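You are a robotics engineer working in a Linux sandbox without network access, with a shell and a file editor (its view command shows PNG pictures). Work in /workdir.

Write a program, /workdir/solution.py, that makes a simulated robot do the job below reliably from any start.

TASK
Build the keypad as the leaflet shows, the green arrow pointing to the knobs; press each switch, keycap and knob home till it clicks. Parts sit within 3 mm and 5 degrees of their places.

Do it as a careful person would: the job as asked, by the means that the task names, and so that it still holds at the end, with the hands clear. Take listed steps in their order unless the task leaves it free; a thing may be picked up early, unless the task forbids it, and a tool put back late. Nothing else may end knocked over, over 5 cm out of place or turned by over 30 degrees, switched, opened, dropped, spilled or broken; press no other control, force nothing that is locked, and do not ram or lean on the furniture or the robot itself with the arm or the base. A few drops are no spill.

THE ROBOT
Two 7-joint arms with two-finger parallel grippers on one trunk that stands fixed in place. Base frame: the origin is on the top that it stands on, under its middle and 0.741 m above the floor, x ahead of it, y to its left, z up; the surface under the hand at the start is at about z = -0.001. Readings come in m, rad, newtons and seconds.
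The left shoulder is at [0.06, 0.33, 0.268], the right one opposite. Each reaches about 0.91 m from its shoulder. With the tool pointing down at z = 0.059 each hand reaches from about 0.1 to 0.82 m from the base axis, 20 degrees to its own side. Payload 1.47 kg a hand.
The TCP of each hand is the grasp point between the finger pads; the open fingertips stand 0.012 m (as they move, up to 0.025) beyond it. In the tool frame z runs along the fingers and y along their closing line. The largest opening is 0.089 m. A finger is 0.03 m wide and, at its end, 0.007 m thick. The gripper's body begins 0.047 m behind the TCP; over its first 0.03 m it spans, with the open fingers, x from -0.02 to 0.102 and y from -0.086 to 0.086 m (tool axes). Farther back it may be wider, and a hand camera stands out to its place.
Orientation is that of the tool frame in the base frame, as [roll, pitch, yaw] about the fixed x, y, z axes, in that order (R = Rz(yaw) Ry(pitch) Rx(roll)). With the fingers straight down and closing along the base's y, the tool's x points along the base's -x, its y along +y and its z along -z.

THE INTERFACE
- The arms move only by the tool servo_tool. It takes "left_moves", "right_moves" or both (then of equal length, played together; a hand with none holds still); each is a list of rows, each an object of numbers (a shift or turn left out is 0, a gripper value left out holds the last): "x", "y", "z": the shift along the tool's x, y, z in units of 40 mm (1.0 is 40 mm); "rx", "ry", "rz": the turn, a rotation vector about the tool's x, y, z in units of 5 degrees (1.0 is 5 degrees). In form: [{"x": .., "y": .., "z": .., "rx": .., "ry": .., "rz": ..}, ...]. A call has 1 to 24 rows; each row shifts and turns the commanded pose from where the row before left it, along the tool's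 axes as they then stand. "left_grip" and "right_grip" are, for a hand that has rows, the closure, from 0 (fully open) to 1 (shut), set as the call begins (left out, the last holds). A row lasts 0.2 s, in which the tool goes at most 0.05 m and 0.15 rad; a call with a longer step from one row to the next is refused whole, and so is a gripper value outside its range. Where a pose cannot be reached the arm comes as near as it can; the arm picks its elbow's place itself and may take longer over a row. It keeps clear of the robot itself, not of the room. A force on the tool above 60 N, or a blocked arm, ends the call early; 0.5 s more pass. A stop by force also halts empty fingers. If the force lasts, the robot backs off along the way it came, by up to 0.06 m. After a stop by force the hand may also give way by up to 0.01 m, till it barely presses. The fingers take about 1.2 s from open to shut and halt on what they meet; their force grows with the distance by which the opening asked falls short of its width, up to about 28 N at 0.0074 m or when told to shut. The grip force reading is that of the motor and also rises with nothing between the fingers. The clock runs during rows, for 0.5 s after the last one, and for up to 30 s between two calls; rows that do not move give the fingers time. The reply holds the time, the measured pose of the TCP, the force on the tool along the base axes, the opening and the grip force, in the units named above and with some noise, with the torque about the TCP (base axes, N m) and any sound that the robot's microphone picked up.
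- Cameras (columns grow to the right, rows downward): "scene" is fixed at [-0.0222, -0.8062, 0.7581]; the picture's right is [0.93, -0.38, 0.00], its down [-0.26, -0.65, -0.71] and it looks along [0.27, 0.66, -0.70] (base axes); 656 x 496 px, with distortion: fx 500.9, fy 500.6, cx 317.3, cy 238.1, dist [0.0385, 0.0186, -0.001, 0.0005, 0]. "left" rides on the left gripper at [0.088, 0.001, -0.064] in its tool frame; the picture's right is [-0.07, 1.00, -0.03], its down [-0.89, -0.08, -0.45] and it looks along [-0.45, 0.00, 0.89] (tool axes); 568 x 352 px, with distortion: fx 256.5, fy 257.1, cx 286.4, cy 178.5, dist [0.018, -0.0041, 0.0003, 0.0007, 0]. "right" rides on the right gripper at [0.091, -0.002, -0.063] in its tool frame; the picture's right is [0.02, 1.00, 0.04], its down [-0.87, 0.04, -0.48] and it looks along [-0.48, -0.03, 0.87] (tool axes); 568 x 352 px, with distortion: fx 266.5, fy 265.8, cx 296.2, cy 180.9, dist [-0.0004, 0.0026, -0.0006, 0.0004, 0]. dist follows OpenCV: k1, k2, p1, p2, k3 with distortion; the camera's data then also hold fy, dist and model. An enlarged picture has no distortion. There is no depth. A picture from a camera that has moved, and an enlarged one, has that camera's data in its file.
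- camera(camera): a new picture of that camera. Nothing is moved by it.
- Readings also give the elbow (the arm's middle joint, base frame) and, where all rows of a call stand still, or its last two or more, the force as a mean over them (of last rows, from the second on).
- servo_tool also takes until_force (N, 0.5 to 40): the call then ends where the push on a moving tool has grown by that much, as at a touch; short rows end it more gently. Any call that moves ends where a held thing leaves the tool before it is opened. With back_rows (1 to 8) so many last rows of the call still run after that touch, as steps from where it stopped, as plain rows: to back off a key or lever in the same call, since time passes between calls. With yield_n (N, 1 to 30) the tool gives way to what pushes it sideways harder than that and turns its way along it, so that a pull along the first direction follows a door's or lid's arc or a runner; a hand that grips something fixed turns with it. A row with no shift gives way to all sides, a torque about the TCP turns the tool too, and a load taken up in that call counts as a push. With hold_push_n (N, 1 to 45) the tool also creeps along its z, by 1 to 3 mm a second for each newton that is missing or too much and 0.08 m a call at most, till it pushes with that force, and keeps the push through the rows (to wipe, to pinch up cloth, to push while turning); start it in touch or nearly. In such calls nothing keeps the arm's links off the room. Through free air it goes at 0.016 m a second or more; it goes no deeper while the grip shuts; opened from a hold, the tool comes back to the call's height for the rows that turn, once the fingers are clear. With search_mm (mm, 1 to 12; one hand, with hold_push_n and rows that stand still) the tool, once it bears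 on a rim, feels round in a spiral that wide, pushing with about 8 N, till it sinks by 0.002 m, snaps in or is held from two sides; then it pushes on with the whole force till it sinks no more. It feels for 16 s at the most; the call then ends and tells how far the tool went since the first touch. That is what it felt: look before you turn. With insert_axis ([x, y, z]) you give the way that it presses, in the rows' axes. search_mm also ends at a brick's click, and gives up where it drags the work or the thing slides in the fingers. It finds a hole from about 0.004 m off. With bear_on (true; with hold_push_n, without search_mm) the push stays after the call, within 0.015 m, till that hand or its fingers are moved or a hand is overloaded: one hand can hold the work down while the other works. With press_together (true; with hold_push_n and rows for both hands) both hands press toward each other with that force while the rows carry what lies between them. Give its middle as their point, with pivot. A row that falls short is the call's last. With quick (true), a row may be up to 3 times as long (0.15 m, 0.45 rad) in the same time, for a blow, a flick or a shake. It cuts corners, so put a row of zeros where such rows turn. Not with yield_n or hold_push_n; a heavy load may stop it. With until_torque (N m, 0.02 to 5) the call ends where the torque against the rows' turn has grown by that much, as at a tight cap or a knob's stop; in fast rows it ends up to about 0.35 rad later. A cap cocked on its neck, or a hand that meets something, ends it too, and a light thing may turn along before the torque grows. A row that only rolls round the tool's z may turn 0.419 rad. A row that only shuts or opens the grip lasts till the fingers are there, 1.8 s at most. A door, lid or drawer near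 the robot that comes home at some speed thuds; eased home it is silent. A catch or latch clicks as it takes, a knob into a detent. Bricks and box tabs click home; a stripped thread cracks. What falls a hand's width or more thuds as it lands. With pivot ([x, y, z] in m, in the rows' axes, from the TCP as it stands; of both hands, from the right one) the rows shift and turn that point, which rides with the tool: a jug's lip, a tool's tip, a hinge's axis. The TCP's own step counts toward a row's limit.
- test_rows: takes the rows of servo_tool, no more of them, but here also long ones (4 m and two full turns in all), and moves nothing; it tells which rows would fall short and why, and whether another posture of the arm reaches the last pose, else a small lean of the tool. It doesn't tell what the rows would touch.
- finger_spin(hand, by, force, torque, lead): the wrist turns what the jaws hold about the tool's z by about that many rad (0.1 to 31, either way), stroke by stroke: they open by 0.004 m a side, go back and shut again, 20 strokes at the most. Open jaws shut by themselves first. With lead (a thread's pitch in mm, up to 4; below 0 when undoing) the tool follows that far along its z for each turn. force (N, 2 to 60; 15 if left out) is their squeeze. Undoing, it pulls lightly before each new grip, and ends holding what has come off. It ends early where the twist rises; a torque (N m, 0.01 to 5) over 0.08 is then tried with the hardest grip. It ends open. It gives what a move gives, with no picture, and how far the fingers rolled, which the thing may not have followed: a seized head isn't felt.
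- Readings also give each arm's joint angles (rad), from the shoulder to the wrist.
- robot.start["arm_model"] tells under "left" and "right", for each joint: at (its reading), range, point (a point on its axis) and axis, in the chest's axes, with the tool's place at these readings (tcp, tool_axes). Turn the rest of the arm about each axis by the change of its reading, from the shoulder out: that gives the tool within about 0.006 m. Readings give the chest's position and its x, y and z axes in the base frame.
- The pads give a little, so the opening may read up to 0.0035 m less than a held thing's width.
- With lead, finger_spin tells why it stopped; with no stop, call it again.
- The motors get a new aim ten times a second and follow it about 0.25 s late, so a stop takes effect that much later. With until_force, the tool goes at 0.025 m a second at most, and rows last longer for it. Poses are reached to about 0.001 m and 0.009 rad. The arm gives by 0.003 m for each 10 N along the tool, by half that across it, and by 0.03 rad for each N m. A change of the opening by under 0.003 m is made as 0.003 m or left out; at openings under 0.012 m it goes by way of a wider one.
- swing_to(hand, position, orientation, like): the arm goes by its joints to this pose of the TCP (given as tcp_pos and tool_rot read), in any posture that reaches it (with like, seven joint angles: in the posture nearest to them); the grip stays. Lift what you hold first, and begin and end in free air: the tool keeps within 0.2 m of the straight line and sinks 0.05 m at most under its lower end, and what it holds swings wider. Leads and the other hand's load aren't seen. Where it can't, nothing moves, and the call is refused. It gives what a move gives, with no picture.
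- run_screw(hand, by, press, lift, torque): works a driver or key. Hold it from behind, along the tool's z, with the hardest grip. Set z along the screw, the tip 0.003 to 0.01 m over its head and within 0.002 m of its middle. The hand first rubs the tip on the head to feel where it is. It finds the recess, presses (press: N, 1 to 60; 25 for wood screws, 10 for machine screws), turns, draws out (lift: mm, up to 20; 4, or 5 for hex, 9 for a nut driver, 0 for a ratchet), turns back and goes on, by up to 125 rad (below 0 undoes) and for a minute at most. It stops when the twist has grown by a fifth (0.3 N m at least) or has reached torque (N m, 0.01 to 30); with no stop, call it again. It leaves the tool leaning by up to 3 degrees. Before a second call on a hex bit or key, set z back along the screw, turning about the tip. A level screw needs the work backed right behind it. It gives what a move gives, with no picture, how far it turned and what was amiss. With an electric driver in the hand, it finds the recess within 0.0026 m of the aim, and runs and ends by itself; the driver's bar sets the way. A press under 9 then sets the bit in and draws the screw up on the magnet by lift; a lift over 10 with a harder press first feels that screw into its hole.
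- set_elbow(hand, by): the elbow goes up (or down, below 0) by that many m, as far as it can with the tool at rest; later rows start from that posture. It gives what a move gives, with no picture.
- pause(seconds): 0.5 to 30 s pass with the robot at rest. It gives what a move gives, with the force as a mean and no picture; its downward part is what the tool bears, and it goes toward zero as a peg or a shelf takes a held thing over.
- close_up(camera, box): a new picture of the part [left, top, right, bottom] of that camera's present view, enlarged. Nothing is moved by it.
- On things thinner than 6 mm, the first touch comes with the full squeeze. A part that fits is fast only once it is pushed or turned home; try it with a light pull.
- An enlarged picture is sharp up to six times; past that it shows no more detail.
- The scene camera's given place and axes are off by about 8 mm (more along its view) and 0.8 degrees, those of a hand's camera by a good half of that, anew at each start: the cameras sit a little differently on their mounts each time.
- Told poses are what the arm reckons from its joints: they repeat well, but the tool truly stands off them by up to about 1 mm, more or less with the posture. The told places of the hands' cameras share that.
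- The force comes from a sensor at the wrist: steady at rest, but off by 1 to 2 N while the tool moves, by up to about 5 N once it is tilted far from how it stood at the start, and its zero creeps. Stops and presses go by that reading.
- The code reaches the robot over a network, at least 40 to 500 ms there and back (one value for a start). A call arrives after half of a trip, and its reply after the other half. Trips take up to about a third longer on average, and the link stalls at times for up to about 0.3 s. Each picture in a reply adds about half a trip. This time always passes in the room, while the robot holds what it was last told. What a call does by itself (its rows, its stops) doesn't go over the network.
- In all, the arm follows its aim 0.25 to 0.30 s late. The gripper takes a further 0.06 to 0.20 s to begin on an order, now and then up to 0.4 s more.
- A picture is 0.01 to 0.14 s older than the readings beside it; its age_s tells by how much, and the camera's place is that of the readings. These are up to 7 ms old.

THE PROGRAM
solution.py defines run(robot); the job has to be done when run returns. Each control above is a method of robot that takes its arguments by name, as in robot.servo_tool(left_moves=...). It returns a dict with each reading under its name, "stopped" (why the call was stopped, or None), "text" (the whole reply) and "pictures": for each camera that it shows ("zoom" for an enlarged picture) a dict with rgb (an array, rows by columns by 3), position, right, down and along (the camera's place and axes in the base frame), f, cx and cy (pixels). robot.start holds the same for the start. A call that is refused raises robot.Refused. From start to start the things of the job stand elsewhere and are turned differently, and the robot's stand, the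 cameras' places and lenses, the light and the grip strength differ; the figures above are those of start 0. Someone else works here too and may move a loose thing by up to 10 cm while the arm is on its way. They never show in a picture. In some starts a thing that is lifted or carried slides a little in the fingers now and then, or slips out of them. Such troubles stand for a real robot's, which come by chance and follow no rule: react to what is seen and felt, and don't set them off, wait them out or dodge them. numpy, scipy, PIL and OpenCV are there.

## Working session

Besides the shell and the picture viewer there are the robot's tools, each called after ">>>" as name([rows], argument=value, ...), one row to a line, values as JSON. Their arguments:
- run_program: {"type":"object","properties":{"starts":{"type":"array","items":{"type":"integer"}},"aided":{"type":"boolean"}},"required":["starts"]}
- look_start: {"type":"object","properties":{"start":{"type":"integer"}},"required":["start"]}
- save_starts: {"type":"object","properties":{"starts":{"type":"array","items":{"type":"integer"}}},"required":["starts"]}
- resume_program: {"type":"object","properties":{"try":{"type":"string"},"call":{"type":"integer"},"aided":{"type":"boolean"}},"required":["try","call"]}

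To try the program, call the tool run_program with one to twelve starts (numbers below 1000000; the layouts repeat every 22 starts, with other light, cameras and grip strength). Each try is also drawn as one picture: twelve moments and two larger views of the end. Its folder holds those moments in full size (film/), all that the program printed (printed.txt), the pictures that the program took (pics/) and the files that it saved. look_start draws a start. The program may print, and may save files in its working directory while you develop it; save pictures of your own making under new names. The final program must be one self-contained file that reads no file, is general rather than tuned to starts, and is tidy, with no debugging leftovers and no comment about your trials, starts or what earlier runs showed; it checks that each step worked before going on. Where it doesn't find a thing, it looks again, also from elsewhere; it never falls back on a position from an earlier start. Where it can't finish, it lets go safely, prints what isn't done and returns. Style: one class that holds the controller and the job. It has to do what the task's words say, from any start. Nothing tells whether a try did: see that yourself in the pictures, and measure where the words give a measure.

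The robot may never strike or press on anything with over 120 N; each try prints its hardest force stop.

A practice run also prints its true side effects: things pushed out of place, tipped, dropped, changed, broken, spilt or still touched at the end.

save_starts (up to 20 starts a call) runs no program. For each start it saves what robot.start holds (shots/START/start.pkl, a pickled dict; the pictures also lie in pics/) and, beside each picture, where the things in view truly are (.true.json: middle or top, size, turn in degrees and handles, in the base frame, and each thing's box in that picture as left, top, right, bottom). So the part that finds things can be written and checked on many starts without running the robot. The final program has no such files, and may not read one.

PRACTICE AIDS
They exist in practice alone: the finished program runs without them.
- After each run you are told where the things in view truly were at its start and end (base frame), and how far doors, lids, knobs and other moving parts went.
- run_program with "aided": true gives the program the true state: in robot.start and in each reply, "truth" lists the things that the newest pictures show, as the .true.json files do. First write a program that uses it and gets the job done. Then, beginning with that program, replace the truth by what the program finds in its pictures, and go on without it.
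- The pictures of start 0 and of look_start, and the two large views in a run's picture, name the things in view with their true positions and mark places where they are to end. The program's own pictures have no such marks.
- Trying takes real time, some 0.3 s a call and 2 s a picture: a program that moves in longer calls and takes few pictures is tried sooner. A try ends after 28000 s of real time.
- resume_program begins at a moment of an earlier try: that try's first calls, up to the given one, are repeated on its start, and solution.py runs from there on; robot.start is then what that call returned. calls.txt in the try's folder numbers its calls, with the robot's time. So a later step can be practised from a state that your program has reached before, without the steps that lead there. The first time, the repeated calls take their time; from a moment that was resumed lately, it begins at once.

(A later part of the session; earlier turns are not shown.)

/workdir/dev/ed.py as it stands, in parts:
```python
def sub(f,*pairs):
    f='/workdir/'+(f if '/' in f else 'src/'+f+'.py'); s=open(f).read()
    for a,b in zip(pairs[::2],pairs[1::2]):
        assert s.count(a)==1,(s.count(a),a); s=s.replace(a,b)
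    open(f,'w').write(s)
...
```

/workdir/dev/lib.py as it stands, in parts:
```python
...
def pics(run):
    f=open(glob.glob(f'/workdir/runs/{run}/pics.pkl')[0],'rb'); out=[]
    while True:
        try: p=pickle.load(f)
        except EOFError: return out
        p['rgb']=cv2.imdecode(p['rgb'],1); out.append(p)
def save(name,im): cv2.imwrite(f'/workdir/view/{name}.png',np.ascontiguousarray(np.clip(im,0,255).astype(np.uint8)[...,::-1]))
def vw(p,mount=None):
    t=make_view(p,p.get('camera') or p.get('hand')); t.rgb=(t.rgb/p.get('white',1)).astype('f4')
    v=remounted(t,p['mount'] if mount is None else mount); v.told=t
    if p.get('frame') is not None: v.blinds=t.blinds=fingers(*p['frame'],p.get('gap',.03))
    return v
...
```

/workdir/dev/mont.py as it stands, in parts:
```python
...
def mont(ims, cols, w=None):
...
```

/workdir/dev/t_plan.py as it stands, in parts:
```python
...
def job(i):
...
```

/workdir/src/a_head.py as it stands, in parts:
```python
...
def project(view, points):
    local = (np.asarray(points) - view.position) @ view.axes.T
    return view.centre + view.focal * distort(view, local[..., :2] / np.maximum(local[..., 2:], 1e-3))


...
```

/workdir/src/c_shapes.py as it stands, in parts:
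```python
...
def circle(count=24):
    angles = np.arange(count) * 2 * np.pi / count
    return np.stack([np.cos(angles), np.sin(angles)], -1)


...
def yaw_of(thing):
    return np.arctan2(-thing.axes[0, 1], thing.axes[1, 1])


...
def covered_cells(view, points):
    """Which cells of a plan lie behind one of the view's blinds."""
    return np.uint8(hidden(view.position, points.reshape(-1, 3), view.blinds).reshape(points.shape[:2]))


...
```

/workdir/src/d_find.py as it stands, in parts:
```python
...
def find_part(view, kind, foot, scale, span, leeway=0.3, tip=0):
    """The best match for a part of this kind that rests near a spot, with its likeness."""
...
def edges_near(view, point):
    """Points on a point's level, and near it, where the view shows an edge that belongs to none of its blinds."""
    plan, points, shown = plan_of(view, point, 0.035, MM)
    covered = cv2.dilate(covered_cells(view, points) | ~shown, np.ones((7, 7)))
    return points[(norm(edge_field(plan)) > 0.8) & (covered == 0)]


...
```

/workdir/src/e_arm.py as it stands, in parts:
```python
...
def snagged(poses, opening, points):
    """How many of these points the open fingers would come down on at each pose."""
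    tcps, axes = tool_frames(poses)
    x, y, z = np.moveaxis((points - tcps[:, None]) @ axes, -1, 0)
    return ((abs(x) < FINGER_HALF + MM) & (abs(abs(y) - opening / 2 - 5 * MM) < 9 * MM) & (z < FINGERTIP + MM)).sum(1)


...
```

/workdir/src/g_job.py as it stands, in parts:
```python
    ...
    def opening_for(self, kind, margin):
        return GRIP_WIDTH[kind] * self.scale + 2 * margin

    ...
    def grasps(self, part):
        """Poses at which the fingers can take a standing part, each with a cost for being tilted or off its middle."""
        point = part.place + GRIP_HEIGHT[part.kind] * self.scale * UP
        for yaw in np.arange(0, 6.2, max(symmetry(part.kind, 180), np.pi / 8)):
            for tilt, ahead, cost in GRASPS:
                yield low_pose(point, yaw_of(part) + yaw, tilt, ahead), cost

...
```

```bash
cd /workdir && cat src/d_find.py; cat /tmp/v.py; cat dev/b.sh; cat dev/ed.py
```

```text
# ---------------------------------------------------------------- finding the parts and the case

# How high over the plate the foot of a part is once it has clicked home.
SEATED = {"hole": 0.0, "shaft": 0.0, "switch": -6.1 * MM, "knob": 1.6 * MM, **dict.fromkeys(COLOURS, 5 * MM)}
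# By how many degrees a part that has fallen over may lie tipped.
TIPS = {"switch": (103, 78, 139), "knob": (90, 180), **dict.fromkeys(COLOURS, (101, 180))}
GLARE = 0.7


def symmetry(kind, tip=0):
    """The smallest turn about the vertical after which a part looks the same."""
    if tip % 180 or kind == "green" and not tip:
        return 2 * np.pi
    return np.radians(15) if kind == "knob" else np.pi / 2


def top_of(part):
    return in_room(part, UP * part.shape.corners[:, 2].max())


def middle_of(part):
    return (part.place + top_of(part)) / 2


def foot_of(part):
    """The point under a part's middle on the level on which it rests."""
    return lifted(middle_of(part), in_room(part, part.shape.corners)[:, 2].min())


def crest_of(part):
    """The point over a part's middle on the level of its highest corner."""
    return lifted(middle_of(part), in_room(part, part.shape.corners)[:, 2].max())


def resting(kind, foot, yaw, tip, scale):
    """A part that stands on a spot, or lies there tipped by so many degrees toward its yaw."""
    part = body(kind, foot, turn("z", yaw) @ turn("y", np.radians(tip)), scale)
    part.tip = tip
    if tip and kind != "switch":
        part.shape = SHAPES["fallen knob" if kind == "knob" else "fallen cap"]
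    return moved(part, foot - foot_of(part))


def seated(case, seat, kind):
    return body(kind, in_room(case, lifted(SEATS[seat], SEATED[kind])), case.axes, case.scale)


def assembly(case, stacks):
    """The plate and what shows of each seat's stack of parts."""
    return [case] + [seated(case, seat, kind) for seat, stack in enumerate(stacks) for kind in stack[1:] or stack]


def case_shift(before, after):
    return norm(in_room(after, lifted(SEATS, 0)) - in_room(before, lifted(SEATS, 0))).max()


def colour_at(view, points):
    return np.median(sample(cv2.blur(view.rgb, (3, 3)), project(view, points)[None])[0], axis=0)


def likeness(view, part, leeway):
    """How well the picture bears out this part, by its outline, its mark and its colour: near 1 if it is there.

    The colour may be off by the leeway, as it is under glare.
    """
    match = match_edges(view, [part], 0.5 * MM, 0.6 * MM)
    if len(match.points) < 40:
        return 0.0
    on_mark = norm(on_body(part, match.points)[:, :2]) < 5.5 * MM
    shares = [support(match)[group].mean() for group in (on_mark, ~on_mark) if group.sum() > 5]
    spot, height, tint = TINTS[part.kind]
    colour = colour_at(view, in_room(part, lifted(SQUARE * spot, height) * MM)) + 1
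    off_colour = 0.0 if part.tip and part.kind == "switch" else norm(colour / colour.max() - tint)
    return (min(shares) + np.mean(shares)) / 2 - max(off_colour - leeway, 0)


def likeliest(things):
    return max(things, key=lambda thing: thing.likeness)


def find_part(view, kind, foot, scale, span, leeway=0.3, tip=0):
    """The best match for a part of this kind that rests near a spot, with its likeness."""
    yaws = np.arange(0, symmetry(kind, tip) - 0.01, np.pi / 24)
    part = search(view, [[resting(kind, foot, yaw, tip, scale)] for yaw in yaws], span, 0.6 * MM, masked=True)[0][1][0]
    found = [refine([view], [moved(part, spin=turn("z", flip), about=middle_of(part))], windows=(1.2, 0.8, 0.5, 0.3))[0][0]
             for flip in ((0, np.pi) if tip % 180 else (0,))]
    for part in found:
        part.likeness = likeness(view, part, leeway)
    return likeliest(found)


def identify(view, kinds, foot, scale, span, leeway=0.3):
    """The best match near a spot for a part of one of these kinds. It is taken to lie only if that fits clearly better."""
    found = sorted((find_part(view, kind, foot, scale, span, leeway) for kind in kinds), key=lambda part: -part.likeness)
    found += [find_part(view, part.kind, foot, scale, span, leeway, tip) for part in found[:2] for tip in TIPS[part.kind]]
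    return max(found, key=lambda part: part.likeness - (0.1 if part.tip else 0.0))


def find_held(view, part, axes):
    """The part between the fingers, with its likeness. It may have slid and turned on their pads."""
    freedom = np.vstack([np.hstack([axes.T * [[2 * MM], [0.5 * MM], [2 * MM]], np.zeros((3, 3))]),
                         np.hstack([np.zeros((3, 3)), axes.T * [[0.01], [0.05], [0.01]]])])
    corners = in_room(part, part.shape.corners)

    def fitted(guess):
        (found,), _ = refine([view], guess, freedom, (1.2, 0.8, 0.5, 0.3))
        found.likeness = likeness(view, found, GLARE) - 15 * norm(in_room(found, part.shape.corners) - corners).mean()
        return found

    best = fitted([part])
    for pitch in np.radians([0, -10, 10, -20, 20, -32, 32]):
        if best.likeness > 0.72:
            break
        spin = Rotation.from_rotvec(pitch * axes[:, 1]).as_matrix()
        guesses = [[moved(part, -sunk * MM * UP, spin, middle_of(part))] for sunk in (0, 3, 6, -3)]
        best = likeliest([best, fitted(search(view, guesses, 9 * MM, 0.5 * MM)[0][1])])
    return best


def small_things(view, z):
    """Places on the level z where the view shows something small with edges all round, the clearest first."""
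    plan, points, shown = plan_of(view, on_level(view, view.centre, z), 0.36, 1.5 * MM)
    gx, gy = (cv2.Scharr(plan, -1, *order, scale=1 / 16) for order in ((1, 0), (0, 1)))
    power = (gx * gx + gy * gy).sum(2) + 0.25 ** 2
    xx, xy, yy = (cv2.GaussianBlur(shown * product.sum(2) / power, (0, 0), 6) for product in (gx * gx, gx * gy, gy * gy))
    roundness = (xx + yy) / 2 - np.hypot((xx - yy) / 2, xy)
    peaks = (roundness > 0.03) & (roundness == cv2.dilate(roundness, np.ones((15, 15), np.uint8)))
    return points[peaks][np.argsort(-roundness[peaks])]


def is_bare(view, places):
    """For each of these places on the table, whether the view shows no edge within a hand's room of it."""
    middle = places.mean(0)
    plan, points, shown = plan_of(view, middle, abs(places - middle).max() + 0.035, 1.5 * MM)
    covered = covered_cells(view, points)
    edges = (norm(edge_field(plan)) > 0.55) & (cv2.dilate(covered, np.ones((9, 9))) == 0)
    clutter = cv2.blur(np.float32(edges + 0.02 * (covered | ~shown)), (39, 39))
    return sample(clutter, (places - points[0, 0])[None, :, :2] / (1.5 * MM))[0] < 0.01


def edges_near(view, point):
    """Points on a point's level, and near it, where the view shows an edge that belongs to none of its blinds."""
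    plan, points, shown = plan_of(view, point, 0.035, MM)
    covered = cv2.dilate(covered_cells(view, points) | ~shown, np.ones((7, 7)))
    return points[(norm(edge_field(plan)) > 0.8) & (covered == 0)]


def case_likeness(match):
    """How well the picture bears out the plate's rim and, above all, the seats."""
    rim, seats = support(match)[match.owner == 0], support(match)[match.owner > 0]
    return 0.3 * rim.sum() / (len(rim) + 3) + 0.7 * seats.sum() / (len(seats) + 3)


def fit_case(view, case, stacks, span, rough):
    """The case near a guess, with its likeness. A rough fit allows for a camera that is not yet calibrated."""
    guesses = [assembly(body("plate", case.place, turn("z", yaw) @ case.axes, scale), stacks)
               for yaw in np.radians([0, -1, 1, -2, 2])
               for scale in case.scale * (1.03 ** np.arange(-6, 7) if rough else np.ones(1))]
    found = search(view, guesses, span, MM)[0][1][0]
    place = view.position + (found.place - view.position) * case.scale / found.scale
    freedom = np.diag([5 * MM, 5 * MM, 5 * MM, 0.015, 0.015, 0.1] if rough else [5 * MM, 5 * MM, MM, 0.003, 0.003, 0.1])
    things, (match,) = refine([view], assembly(body("plate", place, found.axes, case.scale), stacks), freedom,
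                              (1.5, 1.0, 0.6, 0.5), 1.2 * MM)
    return Item(**vars(things[0]), likeness=case_likeness(match), seen=len(set(match.owner)) - 1)


def find_case(view, z, scale, stacks, rough):
    """The best match for the case anywhere in the view."""
    middle = on_level(view, view.centre, z)
    guesses = [assembly(body("plate", middle, turn("z", yaw), scale), [["hole"]] * len(SOCKETS))
               for yaw in np.radians(np.arange(0, 360, 4))]
    return max((fit_case(view, moved(things[0], spin=turn("z", flip)), stacks, 6 * MM, rough)
                for _, things in search(view, guesses, 0.3, 3 * MM, count=2) for flip in (0, np.pi)),
               key=lambda case: case.likeness * min(case.seen, 5))


def fit_mount(sightings, plate_height=None, scale=None):
    """How a hand's camera sits on its mount, from pairs of (the case as one view showed it, its edges there).

    Returns the mount, the case, and the largest shift that a single view needed to agree with the others.
    """
    first = sightings[0][0]

    def case_of(x):
        return body("plate", first.place + x[6:9], turn("z", yaw_of(first) + x[9]), first.scale + x[10])

    def errors(x):
        case, jitters = case_of(x), x[11:].reshape(-1, 6)
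        terms = [match.strength / 0.3 * misses(match, in_room(case, on_body(seen, match.points)),
                                               remounted(match.view.told, x[:6] + jitter))
                 for (seen, match), jitter in zip(sightings, jitters)]
        height = 0.0 if plate_height is None else (case.place[2] - plate_height) / (0.1 * MM)
        size = (case.scale - 0.96) / 0.04 if scale is None else (case.scale - scale) / 0.0002
        return np.concatenate([*terms, *(jitters / np.repeat([0.15 * MM, 0.0005], 3)),
                               x[:6] / np.repeat([5 * MM, 0.01], 3), [height, size]])

    x = least_squares(errors, np.zeros(11 + 6 * len(sightings)), x_scale=MM).x
    return x[:6], case_of(x), norm(x[11:].reshape(-1, 6)[:, :3]).max()
__name__='x'; exec(open('dev/t_plan.py').read())
for i in (5,7,12,13,14,15,17,19):
    j=job(i)
    for p in j.parts:
        if min(norm((p.place-SHOULDER[h])[:2]) for h in HANDS)<.121 or norm(p.place[:2])<.1:
            o=j.pick_options([p],None)
            print(i,p.kind,p.place[:2],len(o),' '.join('%s y%d t%d g%.0f/%.0f;'%(h[0],np.degrees(wrap(q[3])),round(np.degrees(q[4])),*body_gap(arm_balls(h,likely_joints(h,np.array([q,(q+j.above(q))/2]))[0]))*1000) for h,_,q in o[:5]))
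P={p['n']:p for p in pics('020_start108')}; ims=[]
for n in (396,403,411,418):
    v=vw(P[n]); s=find_part(v,'blue',np.array([.6445,.002,-.0074]),P[n]['scale'],.005); v.blinds=v.blinds+[s]; E=edges_near(v,np.array([.6445,.002,.0043]))
    im=v.rgb.copy()
    for u in project(v,E): cv2.circle(im,tuple(u.astype(int).tolist()),2,(255,0,0),-1)
    ims.append(im.clip(0,255).astype('u1')); j.scale=P[n]['scale']; G=np.array([g for g,c in j.grasps(s)]); print(snagged(G,j.opening_for('blue',.004),E).reshape(4,-1)[:,:7].tolist())
save('a',mont(ims,4,340))
#!/bin/bash
cd /workdir && cat src/*.py dev/spy.py dev/${1:-full}.py > solution.py && python -c "import ast;ast.parse(open('solution.py').read())" && date
def sub(f,*pairs):
    f='/workdir/'+(f if '/' in f else 'src/'+f+'.py'); s=open(f).read()
    for a,b in zip(pairs[::2],pairs[1::2]):
        assert s.count(a)==1,(s.count(a),a); s=s.replace(a,b)
    open(f,'w').write(s)
def redef(f,name,new):
    """replace a function or method"""
    import re
    f='/workdir/src/'+f+'.py'; s=open(f).read(); m=re.search(r'^( *)def %s\('%name,s,re.M); ind=m.group(1)
    e=re.compile(r'\n+(?= {0,%d}\S)|\n*\Z'%len(ind)).search(s,m.end())
    open(f,'w').write(s[:m.start()]+new.strip('\n')+s[e.start():] if new else s[:m.start()]+s[e.end():])
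```

```bash
cd /workdir && cat dev/lib.py dev/t_plan.py dev/t_sim.py dev/spy.py dev/full.py dev/sum.py; ls dev
```

```text
import glob, sys, pickle, json, os, time
sys.path.insert(0,'/workdir/dev'); from mont import mont
exec(compile(''.join(open(_f).read() for _f in sorted(glob.glob('/workdir/src/*.py'))),'/workdir/solution.py','exec'))
np.set_printoptions(suppress=True,linewidth=200,precision=3)
def shot(i): return pickle.load(open(f'/workdir/shots/{i}/start.pkl','rb'))
def truth(i):
    out=[]
    for f in glob.glob(f'/workdir/shots/{i%22}/pics/*.true.json')+glob.glob(f'/workdir/shots/{i%22}/extra*.json'):
        for t in json.load(open(f))['things']:
            if not any(t['centre']==o['centre'] for o in out): out.append(t)
    return out
def pics(run):
    f=open(glob.glob(f'/workdir/runs/{run}/pics.pkl')[0],'rb'); out=[]
    while True:
        try: p=pickle.load(f)
        except EOFError: return out
        p['rgb']=cv2.imdecode(p['rgb'],1); out.append(p)
def save(name,im): cv2.imwrite(f'/workdir/view/{name}.png',np.ascontiguousarray(np.clip(im,0,255).astype(np.uint8)[...,::-1]))
def vw(p,mount=None):
    t=make_view(p,p.get('camera') or p.get('hand')); t.rgb=(t.rgb/p.get('white',1)).astype('f4')
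    v=remounted(t,p['mount'] if mount is None else mount); v.told=t
    if p.get('frame') is not None: v.blinds=t.blinds=fingers(*p['frame'],p.get('gap',.03))
    return v
def draw(v,things,zoom=2,gain=1.3,crop=None,blinds=(),spacing=.6e-3,text=None):
    im=cv2.resize(np.clip(v.rgb*gain,0,255).astype('u1'),None,fx=zoom,fy=zoom,interpolation=cv2.INTER_CUBIC)
    if things:
        m=match_edges(v,things,.5e-3,spacing); s=support(m)
        for u,k in zip(project(v,m.points),s): cv2.circle(im,tuple((((u+.5)*zoom-.5)*16).round().astype(int).tolist()),12,(0,255,0) if k>.5 else (255,0,0),-1,cv2.LINE_AA,4)
    if crop:
        c=(project(v,in_room(things[0],(0,0,.008)))*zoom).astype(int) if things else np.array(im.shape[1::-1])//2; im=cv2.getRectSubPix(im,(crop,crop),tuple(map(float,c)))
    if text: cv2.putText(im,text,(3,14),0,.45,(255,255,0),1)
    return im
def carried(p):
    tcp,ax=p['frame']; return moved(body(*p['held'],p['scale']),tcp,ax,np.zeros(3))
import re
def moves(run):
    out=[]
    for l in open(f'/workdir/runs/{run}/log.txt'):
        m=re.match(r'(\d+) (\S+) ([lr]) t(\d+) \[(.*?)\].*\| q (\[.*\])',l)
        if m: p=np.array(m[5].split(),float); out.append(Item(n=int(m[1]),who=m[2],h='left' if m[3]=='l' else 'right',pose=np.r_[p[:3]/1000,np.radians(p[3:])],q=np.array(eval(m[6]))))
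    return out
def scatter(x,y,c,xr,yr,title='',cr=(-35,65)):
    im=np.full((330,440,3),255,'u1'); P=lambda a,b:(int(35+(a-xr[0])/(xr[1]-xr[0])*395),int(310-(b-yr[0])/(yr[1]-yr[0])*295))
    for a in np.linspace(*xr,9): cv2.line(im,P(a,yr[0]),P(a,yr[1]),(220,)*3); cv2.putText(im,'%g'%a,(P(a,0)[0]-12,324),0,.35,0)
    for b in np.linspace(*yr,9): cv2.line(im,P(xr[0],b),P(xr[1],b),(220,)*3); cv2.putText(im,'%g'%b,(2,P(0,b)[1]+4),0,.35,0)
    col=cv2.applyColorMap(np.uint8(np.clip((np.array(c)-cr[0])/(cr[1]-cr[0]),0,1)*255)[:,None],cv2.COLORMAP_JET)[:,0,::-1]
    for a,b,k in zip(x,y,col): cv2.circle(im,P(a,b),3,k.tolist(),-1)
    cv2.putText(im,title,(40,11),0,.4,0); return im
exec(open('dev/lib.py').read())
class R: pass
def kind_of(n): return 'switch' if 'switch' in n else 'knob' if 'knob' in n else n.split()[0] if 'keycap' in n else None
def job(i):
    r=R(); r.start=shot(i); j=KeypadJob(r); T=truth(i)
    j.leaflet=locate_leaflet(sorted(filter(None,map(find_panel,j.first_views.values())),key=lambda p:p.misfit)); j.walls=likely_walls(j.leaflet,np.vstack([j.balls(h) for h in HANDS]))
    j.calibrations=dict.fromkeys(HANDS); j.colours=list(COLOURS)
    c=[t for t in T if 'case' in t['name']]
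    if not c: return None
    c=c[0]; j.table=c['centre'][2]-.018; j.case=body('plate',lifted(c['centre'],j.plate_height()),turn('z',np.radians(c['turn_deg'] if 'turn_deg' in c else c['yaw'])),.96)
    j.parts=[body(kind_of(t['name']),lifted(t['centre'],j.table),turn('z',np.radians(t.get('turn_deg',t.get('yaw')))),.96) for t in T if kind_of(t['name'])]
    return j
if __name__=='__main__':
  for i in range(22):
    j=job(i)
    if not j: print(i,'no case'); continue
    out=[]; t0=time.time()
    for seat,kind in j.steps():
        o=j.pick_options(j.candidates(kind),seat)
        if not o: out.append('-' if not any(p.kind==kind for p in j.parts) else 'NONE')
        else:
            h,part,p=o[0]; held=j.gripped(part,*next(zip(*tool_frames(p)))); ps,cr=j.seat_poses(held,seat); c=(j.pose_costs(h,ps)+cr).min(); g=j.pose_costs(h,p[None])[0]
            out.append(h[0]+('t%d'%np.degrees(p[4]) if p[4] else '')+('(%.1f,%.1f)'%(g,c) if max(g,c)>.6 else '')); j.parts=[q for q in j.parts if q is not part]
        j.stacks[seat].append(kind)
    print(i,j.case.place[:2],' '.join(out),'%.1fs'%(time.time()-t0))
# offline: plan all travels with a fake min-norm arm
__name__='x'; exec(open('dev/t_plan.py').read())
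from multiprocessing import Pool
def setq(j,h,q):
    o,a=arm_frames(h,q); j.readings.update({h+'_joint angles':q,h+'_tcp_pos':o[6][0],h+'_tool_rot':Rotation.from_matrix(a[6][0]).as_euler('xyz')})
def one(i):
    j=job(i); st=Counter(); t0=time.process_time()
    def move(h,*path,**k):
        s=j.pose(h); s[3]=path[0][3]-wrap(path[0][3]-s[3]); S=steps_along([s,*path],.045,.14); st['rows']+=len(S); setq(j,h,tracked_joints(h,j.joints(h),S[None])[0,-1])
    def elbow(hand,by): st['elbow']+=1; setq(j,hand,likely_joints(hand,j.pose(hand))[0][0]); return {}
    j.move=move; j.in_reach=lambda *a:True; j.robot.set_elbow=elbow; j.robot.Refused=KeyError; out=[]
    for seat,kind in j.steps():
        if not j.candidates(kind): j.stacks[seat].append(kind); continue
        for n,(h,part,p) in enumerate(j.pick_options(j.candidates(kind),seat)[:12]):
            if j.travel(h,j.above(p),p): break
        else: out.append('NONE:'+kind+str(j.candidates(kind)[0].place[:2])); j.stacks[seat].append(kind); continue
        held=j.gripped(part,*next(zip(*tool_frames(p)))); ps,cr=j.seat_poses(held,seat); j.parts=[q for q in j.parts if q is not part]
        ok=any(j.travel(h,j.above(q),q) for q in j.best_first(h,ps,cr)[:3])
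        out.append(h[0]+('t%d'%np.degrees(p[4]) if p[4] else '')+'!'*n+'' if ok else h[0]+'HANDOVER'); j.stacks[seat].append(kind)
    return i,' '.join(out),dict(st),'%.0fs'%(time.process_time()-t0)
for i in map(int,sys.argv[1:]): print(*one(i),flush=True)

# ---- development wrapper: logs calls, keeps pictures
import pickle, time, traceback, copy
np.set_printoptions(suppress=True,linewidth=250,precision=4)
LOG=open('log.txt','w')
def log(*a): print(*a,file=LOG,flush=True)
def _f(v,d=1): return ' '.join(str(round(float(x),d)) for x in v)
def _p(p): return _f(np.r_[p[:3]*1000,np.degrees(wrap(p[3:]))])
class Spy:
    def __init__(s,r): s.r=r; s.start=r.start; s.Refused=r.Refused; s.n=0; s.truth=r.start.get('truth'); s.f=open('pics.pkl','wb'); s.tag=''; s.job=None
    def __getattr__(s,name):
        def call(**kw):
            try: o=getattr(s.r,name)(**kw)
            except s.Refused as e: s.n+=1; log(s.n,'REFUSED',name,e); raise
            s.n+=1
            if o.get('truth'): s.truth=o['truth']
            who='/'.join([f.name for f in traceback.extract_stack()[-9:-1] if f.name not in('servo','move','look','wrapped','<genexpr>','persist','in_reach','route','follow','<lambda>')][-2:])
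            if name=='test_rows':
                if 'every row' not in o['text'] or o['text'] not in vars(s).setdefault('texts',set()): vars(s).setdefault('texts',set()).add(o['text']); log(s.n,'test',who,o['text'][:330].replace('\n',' / '))
            elif name in('close_up','camera'):
                p=dict(list(o['pictures'].values())[0]); p['rgb']=cv2.imencode('.jpg',p['rgb'],[1,97,cv2.IMWRITE_JPEG_SAMPLING_FACTOR,cv2.IMWRITE_JPEG_SAMPLING_FACTOR_444])[1]; j=s.job
                pickle.dump(dict(p,n=s.n,camera=kw['camera'],tag=s.tag,who=who,truth=o.get('truth'),white=j.white,mount=j.mount[kw['camera']],table=j.table,scale=j.scale,case=j.case and (j.case.place,j.case.axes),gap=j.gap(kw['camera']) if kw['camera']!='scene' else 0,held=(lambda b:b and (b.kind,b.place,b.axes))(j.held.get(kw['camera'])),frame=j.frame(kw['camera']) if kw['camera']!='scene' else None,stacks=j.stacks),s.f); s.f.flush()
                log(s.n,'pic',who,s.tag)
            else:
                h=kw.get('hand') or ('left' if 'left_moves' in kw else 'right')
                extra=[l[:200] for l in o['text'].split('\n') if not l.startswith(('clock','left_','right_','chest','hardest','stops so','head pan')) and 'joints allow' not in l]
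                extra=['TOUCH' if 'as much as was asked' in l else 'SANK' if 'sank and bears' in l else l.replace('the '+h+' tool went since the first touch','went') for l in extra]
                if name=='set_elbow': extra=['ELBOW',kw['by'],s.job.readings[h+'_elbow'],o[h+'_elbow']]+extra
                p=pose_of(np.array(o[h+'_tcp_pos']),Rotation.from_euler('xyz',o[h+'_tool_rot']).as_matrix())
                log(s.n,who,h[0],'t%.0f'%o['clock'],'[%s]'%_p(p),'F',_f(o[h+'_force']),'g%.1f'%(o[h+'_finger_gap']*1000),*extra,'| q',o[h+'_joint angles'])
            return o
        return call

def _wrap(name,fmt,pre=None):
    cls=hasattr(KeypadJob,name); f=getattr(KeypadJob,name) if cls else globals()[name]
    def wrapped(*a,**k):
        if pre: pre(*a)
        try: o=f(*a,**k)
        except RuntimeError as e:
            if not getattr(e,'told',0): log('SETBACK',name,e); e.told=1
            raise
        t=fmt and fmt(o,*a)
        if t: log('  #',name,t)
        return o
    if cls: setattr(KeypadJob,name,wrapped)
    else: globals()[name]=wrapped
def _b(b): return '%s [%s] yaw %.1f'%(b.kind,_f(b.place*1000),np.degrees(yaw_of(b)))+(' tip %.0f'%np.degrees(np.arccos(np.clip(b.axes[2,2],-1,1))) if b.axes[2,2]<.9995 else '')
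def _state(j,*a):
    log('STEP',*a,'n',j.robot.n,'cpu %.0f'%time.process_time())
    d={k:v for k,v in vars(j).items() if k not in('robot','first_views','lens','readings')}
    d['calibrations']={h:Item(height=c.height,scale=c.scale) for h,c in j.calibrations.items()}
    pickle.dump(d,open('state_%d.pkl'%j.robot.n,'wb'))
def _rel(j,h): c=j.carried(h); k=np.argmin(norm(SEATS-on_body(j.case,c.place)[:2])); return _f((c.place-seated(j.case,k,c.kind).place)@turn('z',j.pose(h)[3])*1000)
_wrap('find_part',lambda o,*a:(o.likeness>.5 or len(a)>5 and a[5]==GLARE) and _b(o)+' like %.2f'%o.likeness)
_wrap('find_held',lambda o,v,b,ax:'%s d[%s] r[%s] like %.2f'%(o.kind,_f((middle_of(o)-middle_of(b))@ax*1000),_f(np.degrees(Rotation.from_matrix(o.axes@b.axes.T).as_rotvec()@ax)),o.likeness))
_wrap('fit_case',lambda o,*a:_b(o)+' like %.2f seen %d'%(o.likeness,o.seen))
_wrap('fit_mount',lambda o,*a:'[%s] %s s %.4f dis %.2f n %d'%(_f(o[0]*1000),_b(o[1]),o[1].scale,o[2]*1000,len(a[0])))
_wrap('fit',None,_state)
_wrap('drag_clear',None,lambda j,p:log('DRAG',_b(p)))
def _pre(j,h,*path):
    s=j.pose(h); s[3]=path[0][3]-wrap(path[0][3]-s[3]); j._q=tracked_joints(h,j.joints(h),steps_along([s,*path],.045,.14)[None])[0,-1]; j._goal=path[-1]
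def _post(o,j,h,*a):
    d=norm(arm_balls(h,j._q)-j.balls(h)).max()
    return d>.04 and norm(j.pose(h)[:3]-j._goal[:3])<.02 and 'SWERVE %s %.0f %s %s'%(h,d*1000,_f(j._q,2),_f(j.joints(h),2))
_wrap('move',_post,_pre)
_wrap('inspect',lambda *a:'OK')
_wrap('calibrate',None,lambda j,h:log('CAL',h))
_wrap('seek_parts',lambda o,j,*a:'PARTS missing %s'%dict(j.missing()),lambda j,*a:log('SEEK',dict(j.missing())))
_wrap('travel',lambda o,j,h,*s:not o and 'FAILED %s %s'%(h,_p(s[-1])))
_wrap('put_down',None,lambda j,h,*a:log('PUTDOWN',h))
_wrap('push_home',lambda o,j,h,*a:'PRESS %s %s %s t%.0f %s > %s'%(o,h[0],j.held[h].kind,np.degrees(j.pose(h)[4]),j._from,_rel(j,h)),lambda j,h,*a:vars(j).update(_from=_rel(j,h),_n=j.robot.n))
_press=KeypadJob.press
def wrapped(j,h,f,**k):
    if j.held[h]: j._from+=' > %s%s'%(_rel(j,h),' SEARCHED'*(j.robot.n>j._n+1))
    n=j.robot.n; c=j.clicks; r=_press(j,h,f,**k); o=j.clicks>c
    if j.held[h]: j._from+=' push%d %s'%(j.robot.n-n,'' if o else 'NOCLICK')
    else: log('PRESS TOP',o,j.robot.n-n)
    return r
KeypadJob.press=wrapped
def run(robot):
    r=Spy(robot); j=r.job=KeypadJob(r)
    try: j.work(); log('DONE' if all(k in j.stacks[s] for s,k in j.steps()) else 'GAVE UP')
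    except Exception: log('FAILED',traceback.format_exc())
import sys,glob,re,itertools
for d in sorted(glob.glob('/workdir/runs/%s*'%sys.argv[1])):
    L=[l.split('|')[0].rstrip() for l in open(d+'/log.txt')]; c=lambda k:sum(k in l for l in L)
    print('==',d.split('/')[-1],'DONE' if 'DONE' in L else 'FAIL '+[l for l in L if l][-1][:90],'clicks',c('snap'),'search',c('SANK')+c('SEARCHED'),'top',c('PRESS TOP'),'tilted',sum(bool(re.search(r'PRESS True . \w+ t-?\d\d',l)) for l in L),'unreach',c('travel FAILED'),'thud',c('thud'))
    out=[]; n=0
    for l in L:
        m=re.match(r'\d+',l); n=m.group() if m else n
        if re.search('SETBACK|PRESS False|REFUSED|passed its limit|stopped in|out of reach|thud|SWERVE|DRAG|leant',l) and 'SETBACK travel' not in l and 'ELBOW' not in l:
            l=re.sub(r'\(the readings are.*|the force on the tool passed its|SETBACK \w+ |  # push_home |F [-\d. ]+(?=g)|; the commanded.*','',l); out.append((re.sub(r'^\d+ ','',l)[:170],n))
    for k,g in list(itertools.groupby(out,key=lambda o:o[0]))and itertools.islice(itertools.groupby(out,key=lambda o:o[0]),int(sys.argv[2]) if len(sys.argv)>2 else 12): print('  ',','.join(str(x[1]) for x in g),k)
arm_old.py
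b.sh
ba0.py
base.py
bound.pkl
cal009.pkl
cap.py
caps0.npy
caps1.npy
coll.py
coll2.py
collect.py
ed.py
full.py
ik.pkl
l.sh
leaflets.pkl
lg.sh
lib.py
mont.py
phys.py
sab.py
sabfull.py
spy.py
stick.py
sum.py
sum.sh
t1.py
t_cal.py
t_case.py
t_coll.py
t_coll2.py
t_drop.py
t_fit.py
t_fit2.py
t_hand.py
t_id.py
t_ik.py
t_ik2.py
t_lens.py
t_look.py
t_plan.py
t_post.py
t_seat.py
t_shape.py
t_sim.py
```

View /workdir/view/a.png

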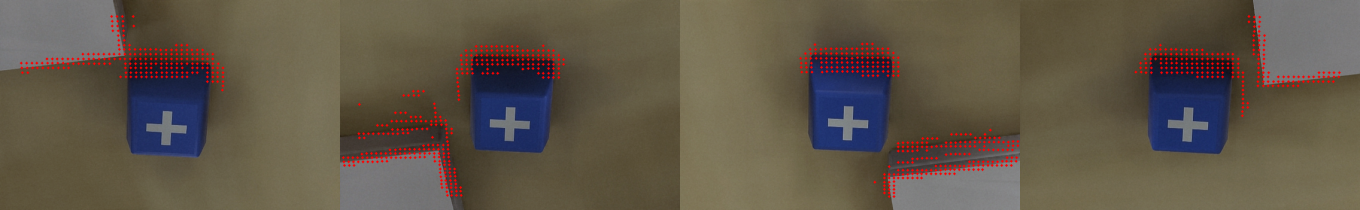

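```bash
cd /workdir && python - <<'E'
exec(open('dev/ed.py').read())
sub('d_find','''    covered = cv2.dilate(covered_cells(view, points) | ~shown, np.ones((7, 7)))
''','''    beyond = 2 * points - view.position
    covered = cv2.dilate(covered_cells(view, beyond) | ~shown, np.ones((7, 7)))
''')
E
cat > /tmp/v.py <<'E'
__name__='x'; exec(open('dev/t_plan.py').read())
j=job(20)
P={p['n']:p for p in pics('020_start108')}; ims=[]; ALL=[]
for n in (396,403,411,418):
    v=vw(P[n]); s=find_part(v,'blue',np.array([.6445,.002,-.0074]),P[n]['scale'],.005); v.blinds=v.blinds+[s]; E=edges_near(v,np.array([.6445,.002,.0043])); ALL.append(E)
    im=v.rgb.copy()
    for u in project(v,E): cv2.circle(im,tuple(u.astype(int).tolist()),2,(255,0,0),-1)
    ims.append(im.clip(0,255).astype('u1')); j.scale=P[n]['scale']; G=np.array([g for g,c in j.grasps(s)]); print(np.degrees(yaw_of(s)).round(),snagged(G,j.opening_for('blue',.004),E).reshape(4,-1).tolist())
print(snagged(G,j.opening_for('blue',.004),np.vstack(ALL)).reshape(4,-1).tolist())
save('a',mont(ims,4,340))
E
python /tmp/v.py
```

```text
-4.0 [[42, 55, 0, 58, 0, 58, 0, 0, 29, 19, 0, 0], [36, 55, 6, 64, 3, 60, 10, 11, 30, 27, 11, 3], [42, 0, 55, 0, 58, 0, 58, 42, 8, 0, 23, 42], [36, 6, 55, 3, 64, 10, 60, 36, 24, 11, 27, 39]]
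-4.0 [[48, 62, 0, 74, 0, 68, 0, 0, 35, 28, 0, 0], [130, 147, 78, 144, 55, 147, 82, 83, 119, 118, 89, 56], [48, 0, 62, 0, 74, 0, 68, 49, 15, 0, 33, 50], [130, 78, 147, 55, 144, 82, 147, 130, 114, 89, 118, 132]]
86.0 [[44, 66, 7, 77, 0, 71, 9, 10, 34, 31, 15, 0], [108, 53, 117, 19, 117, 54, 117, 110, 80, 54, 98, 112], [44, 7, 66, 0, 77, 9, 71, 47, 27, 15, 34, 50], [108, 117, 53, 117, 19, 117, 54, 54, 98, 94, 54, 29]]
86.0 [[49, 68, 2, 74, 1, 74, 3, 5, 45, 43, 10, 2], [43, 0, 62, 0, 72, 0, 66, 44, 9, 0, 24, 46], [49, 2, 68, 1, 74, 3, 74, 52, 37, 11, 45, 55], [43, 62, 0, 72, 0, 66, 0, 0, 27, 19, 0, 0]]
[[251, 332, 90, 357, 58, 349, 95, 101, 223, 212, 118, 61], [240, 49, 299, 15, 324, 53, 312, 242, 106, 54, 173, 246], [251, 90, 332, 58, 357, 95, 349, 264, 194, 121, 223, 277], [240, 299, 49, 324, 15, 312, 53, 53, 186, 153, 54, 26]]
```

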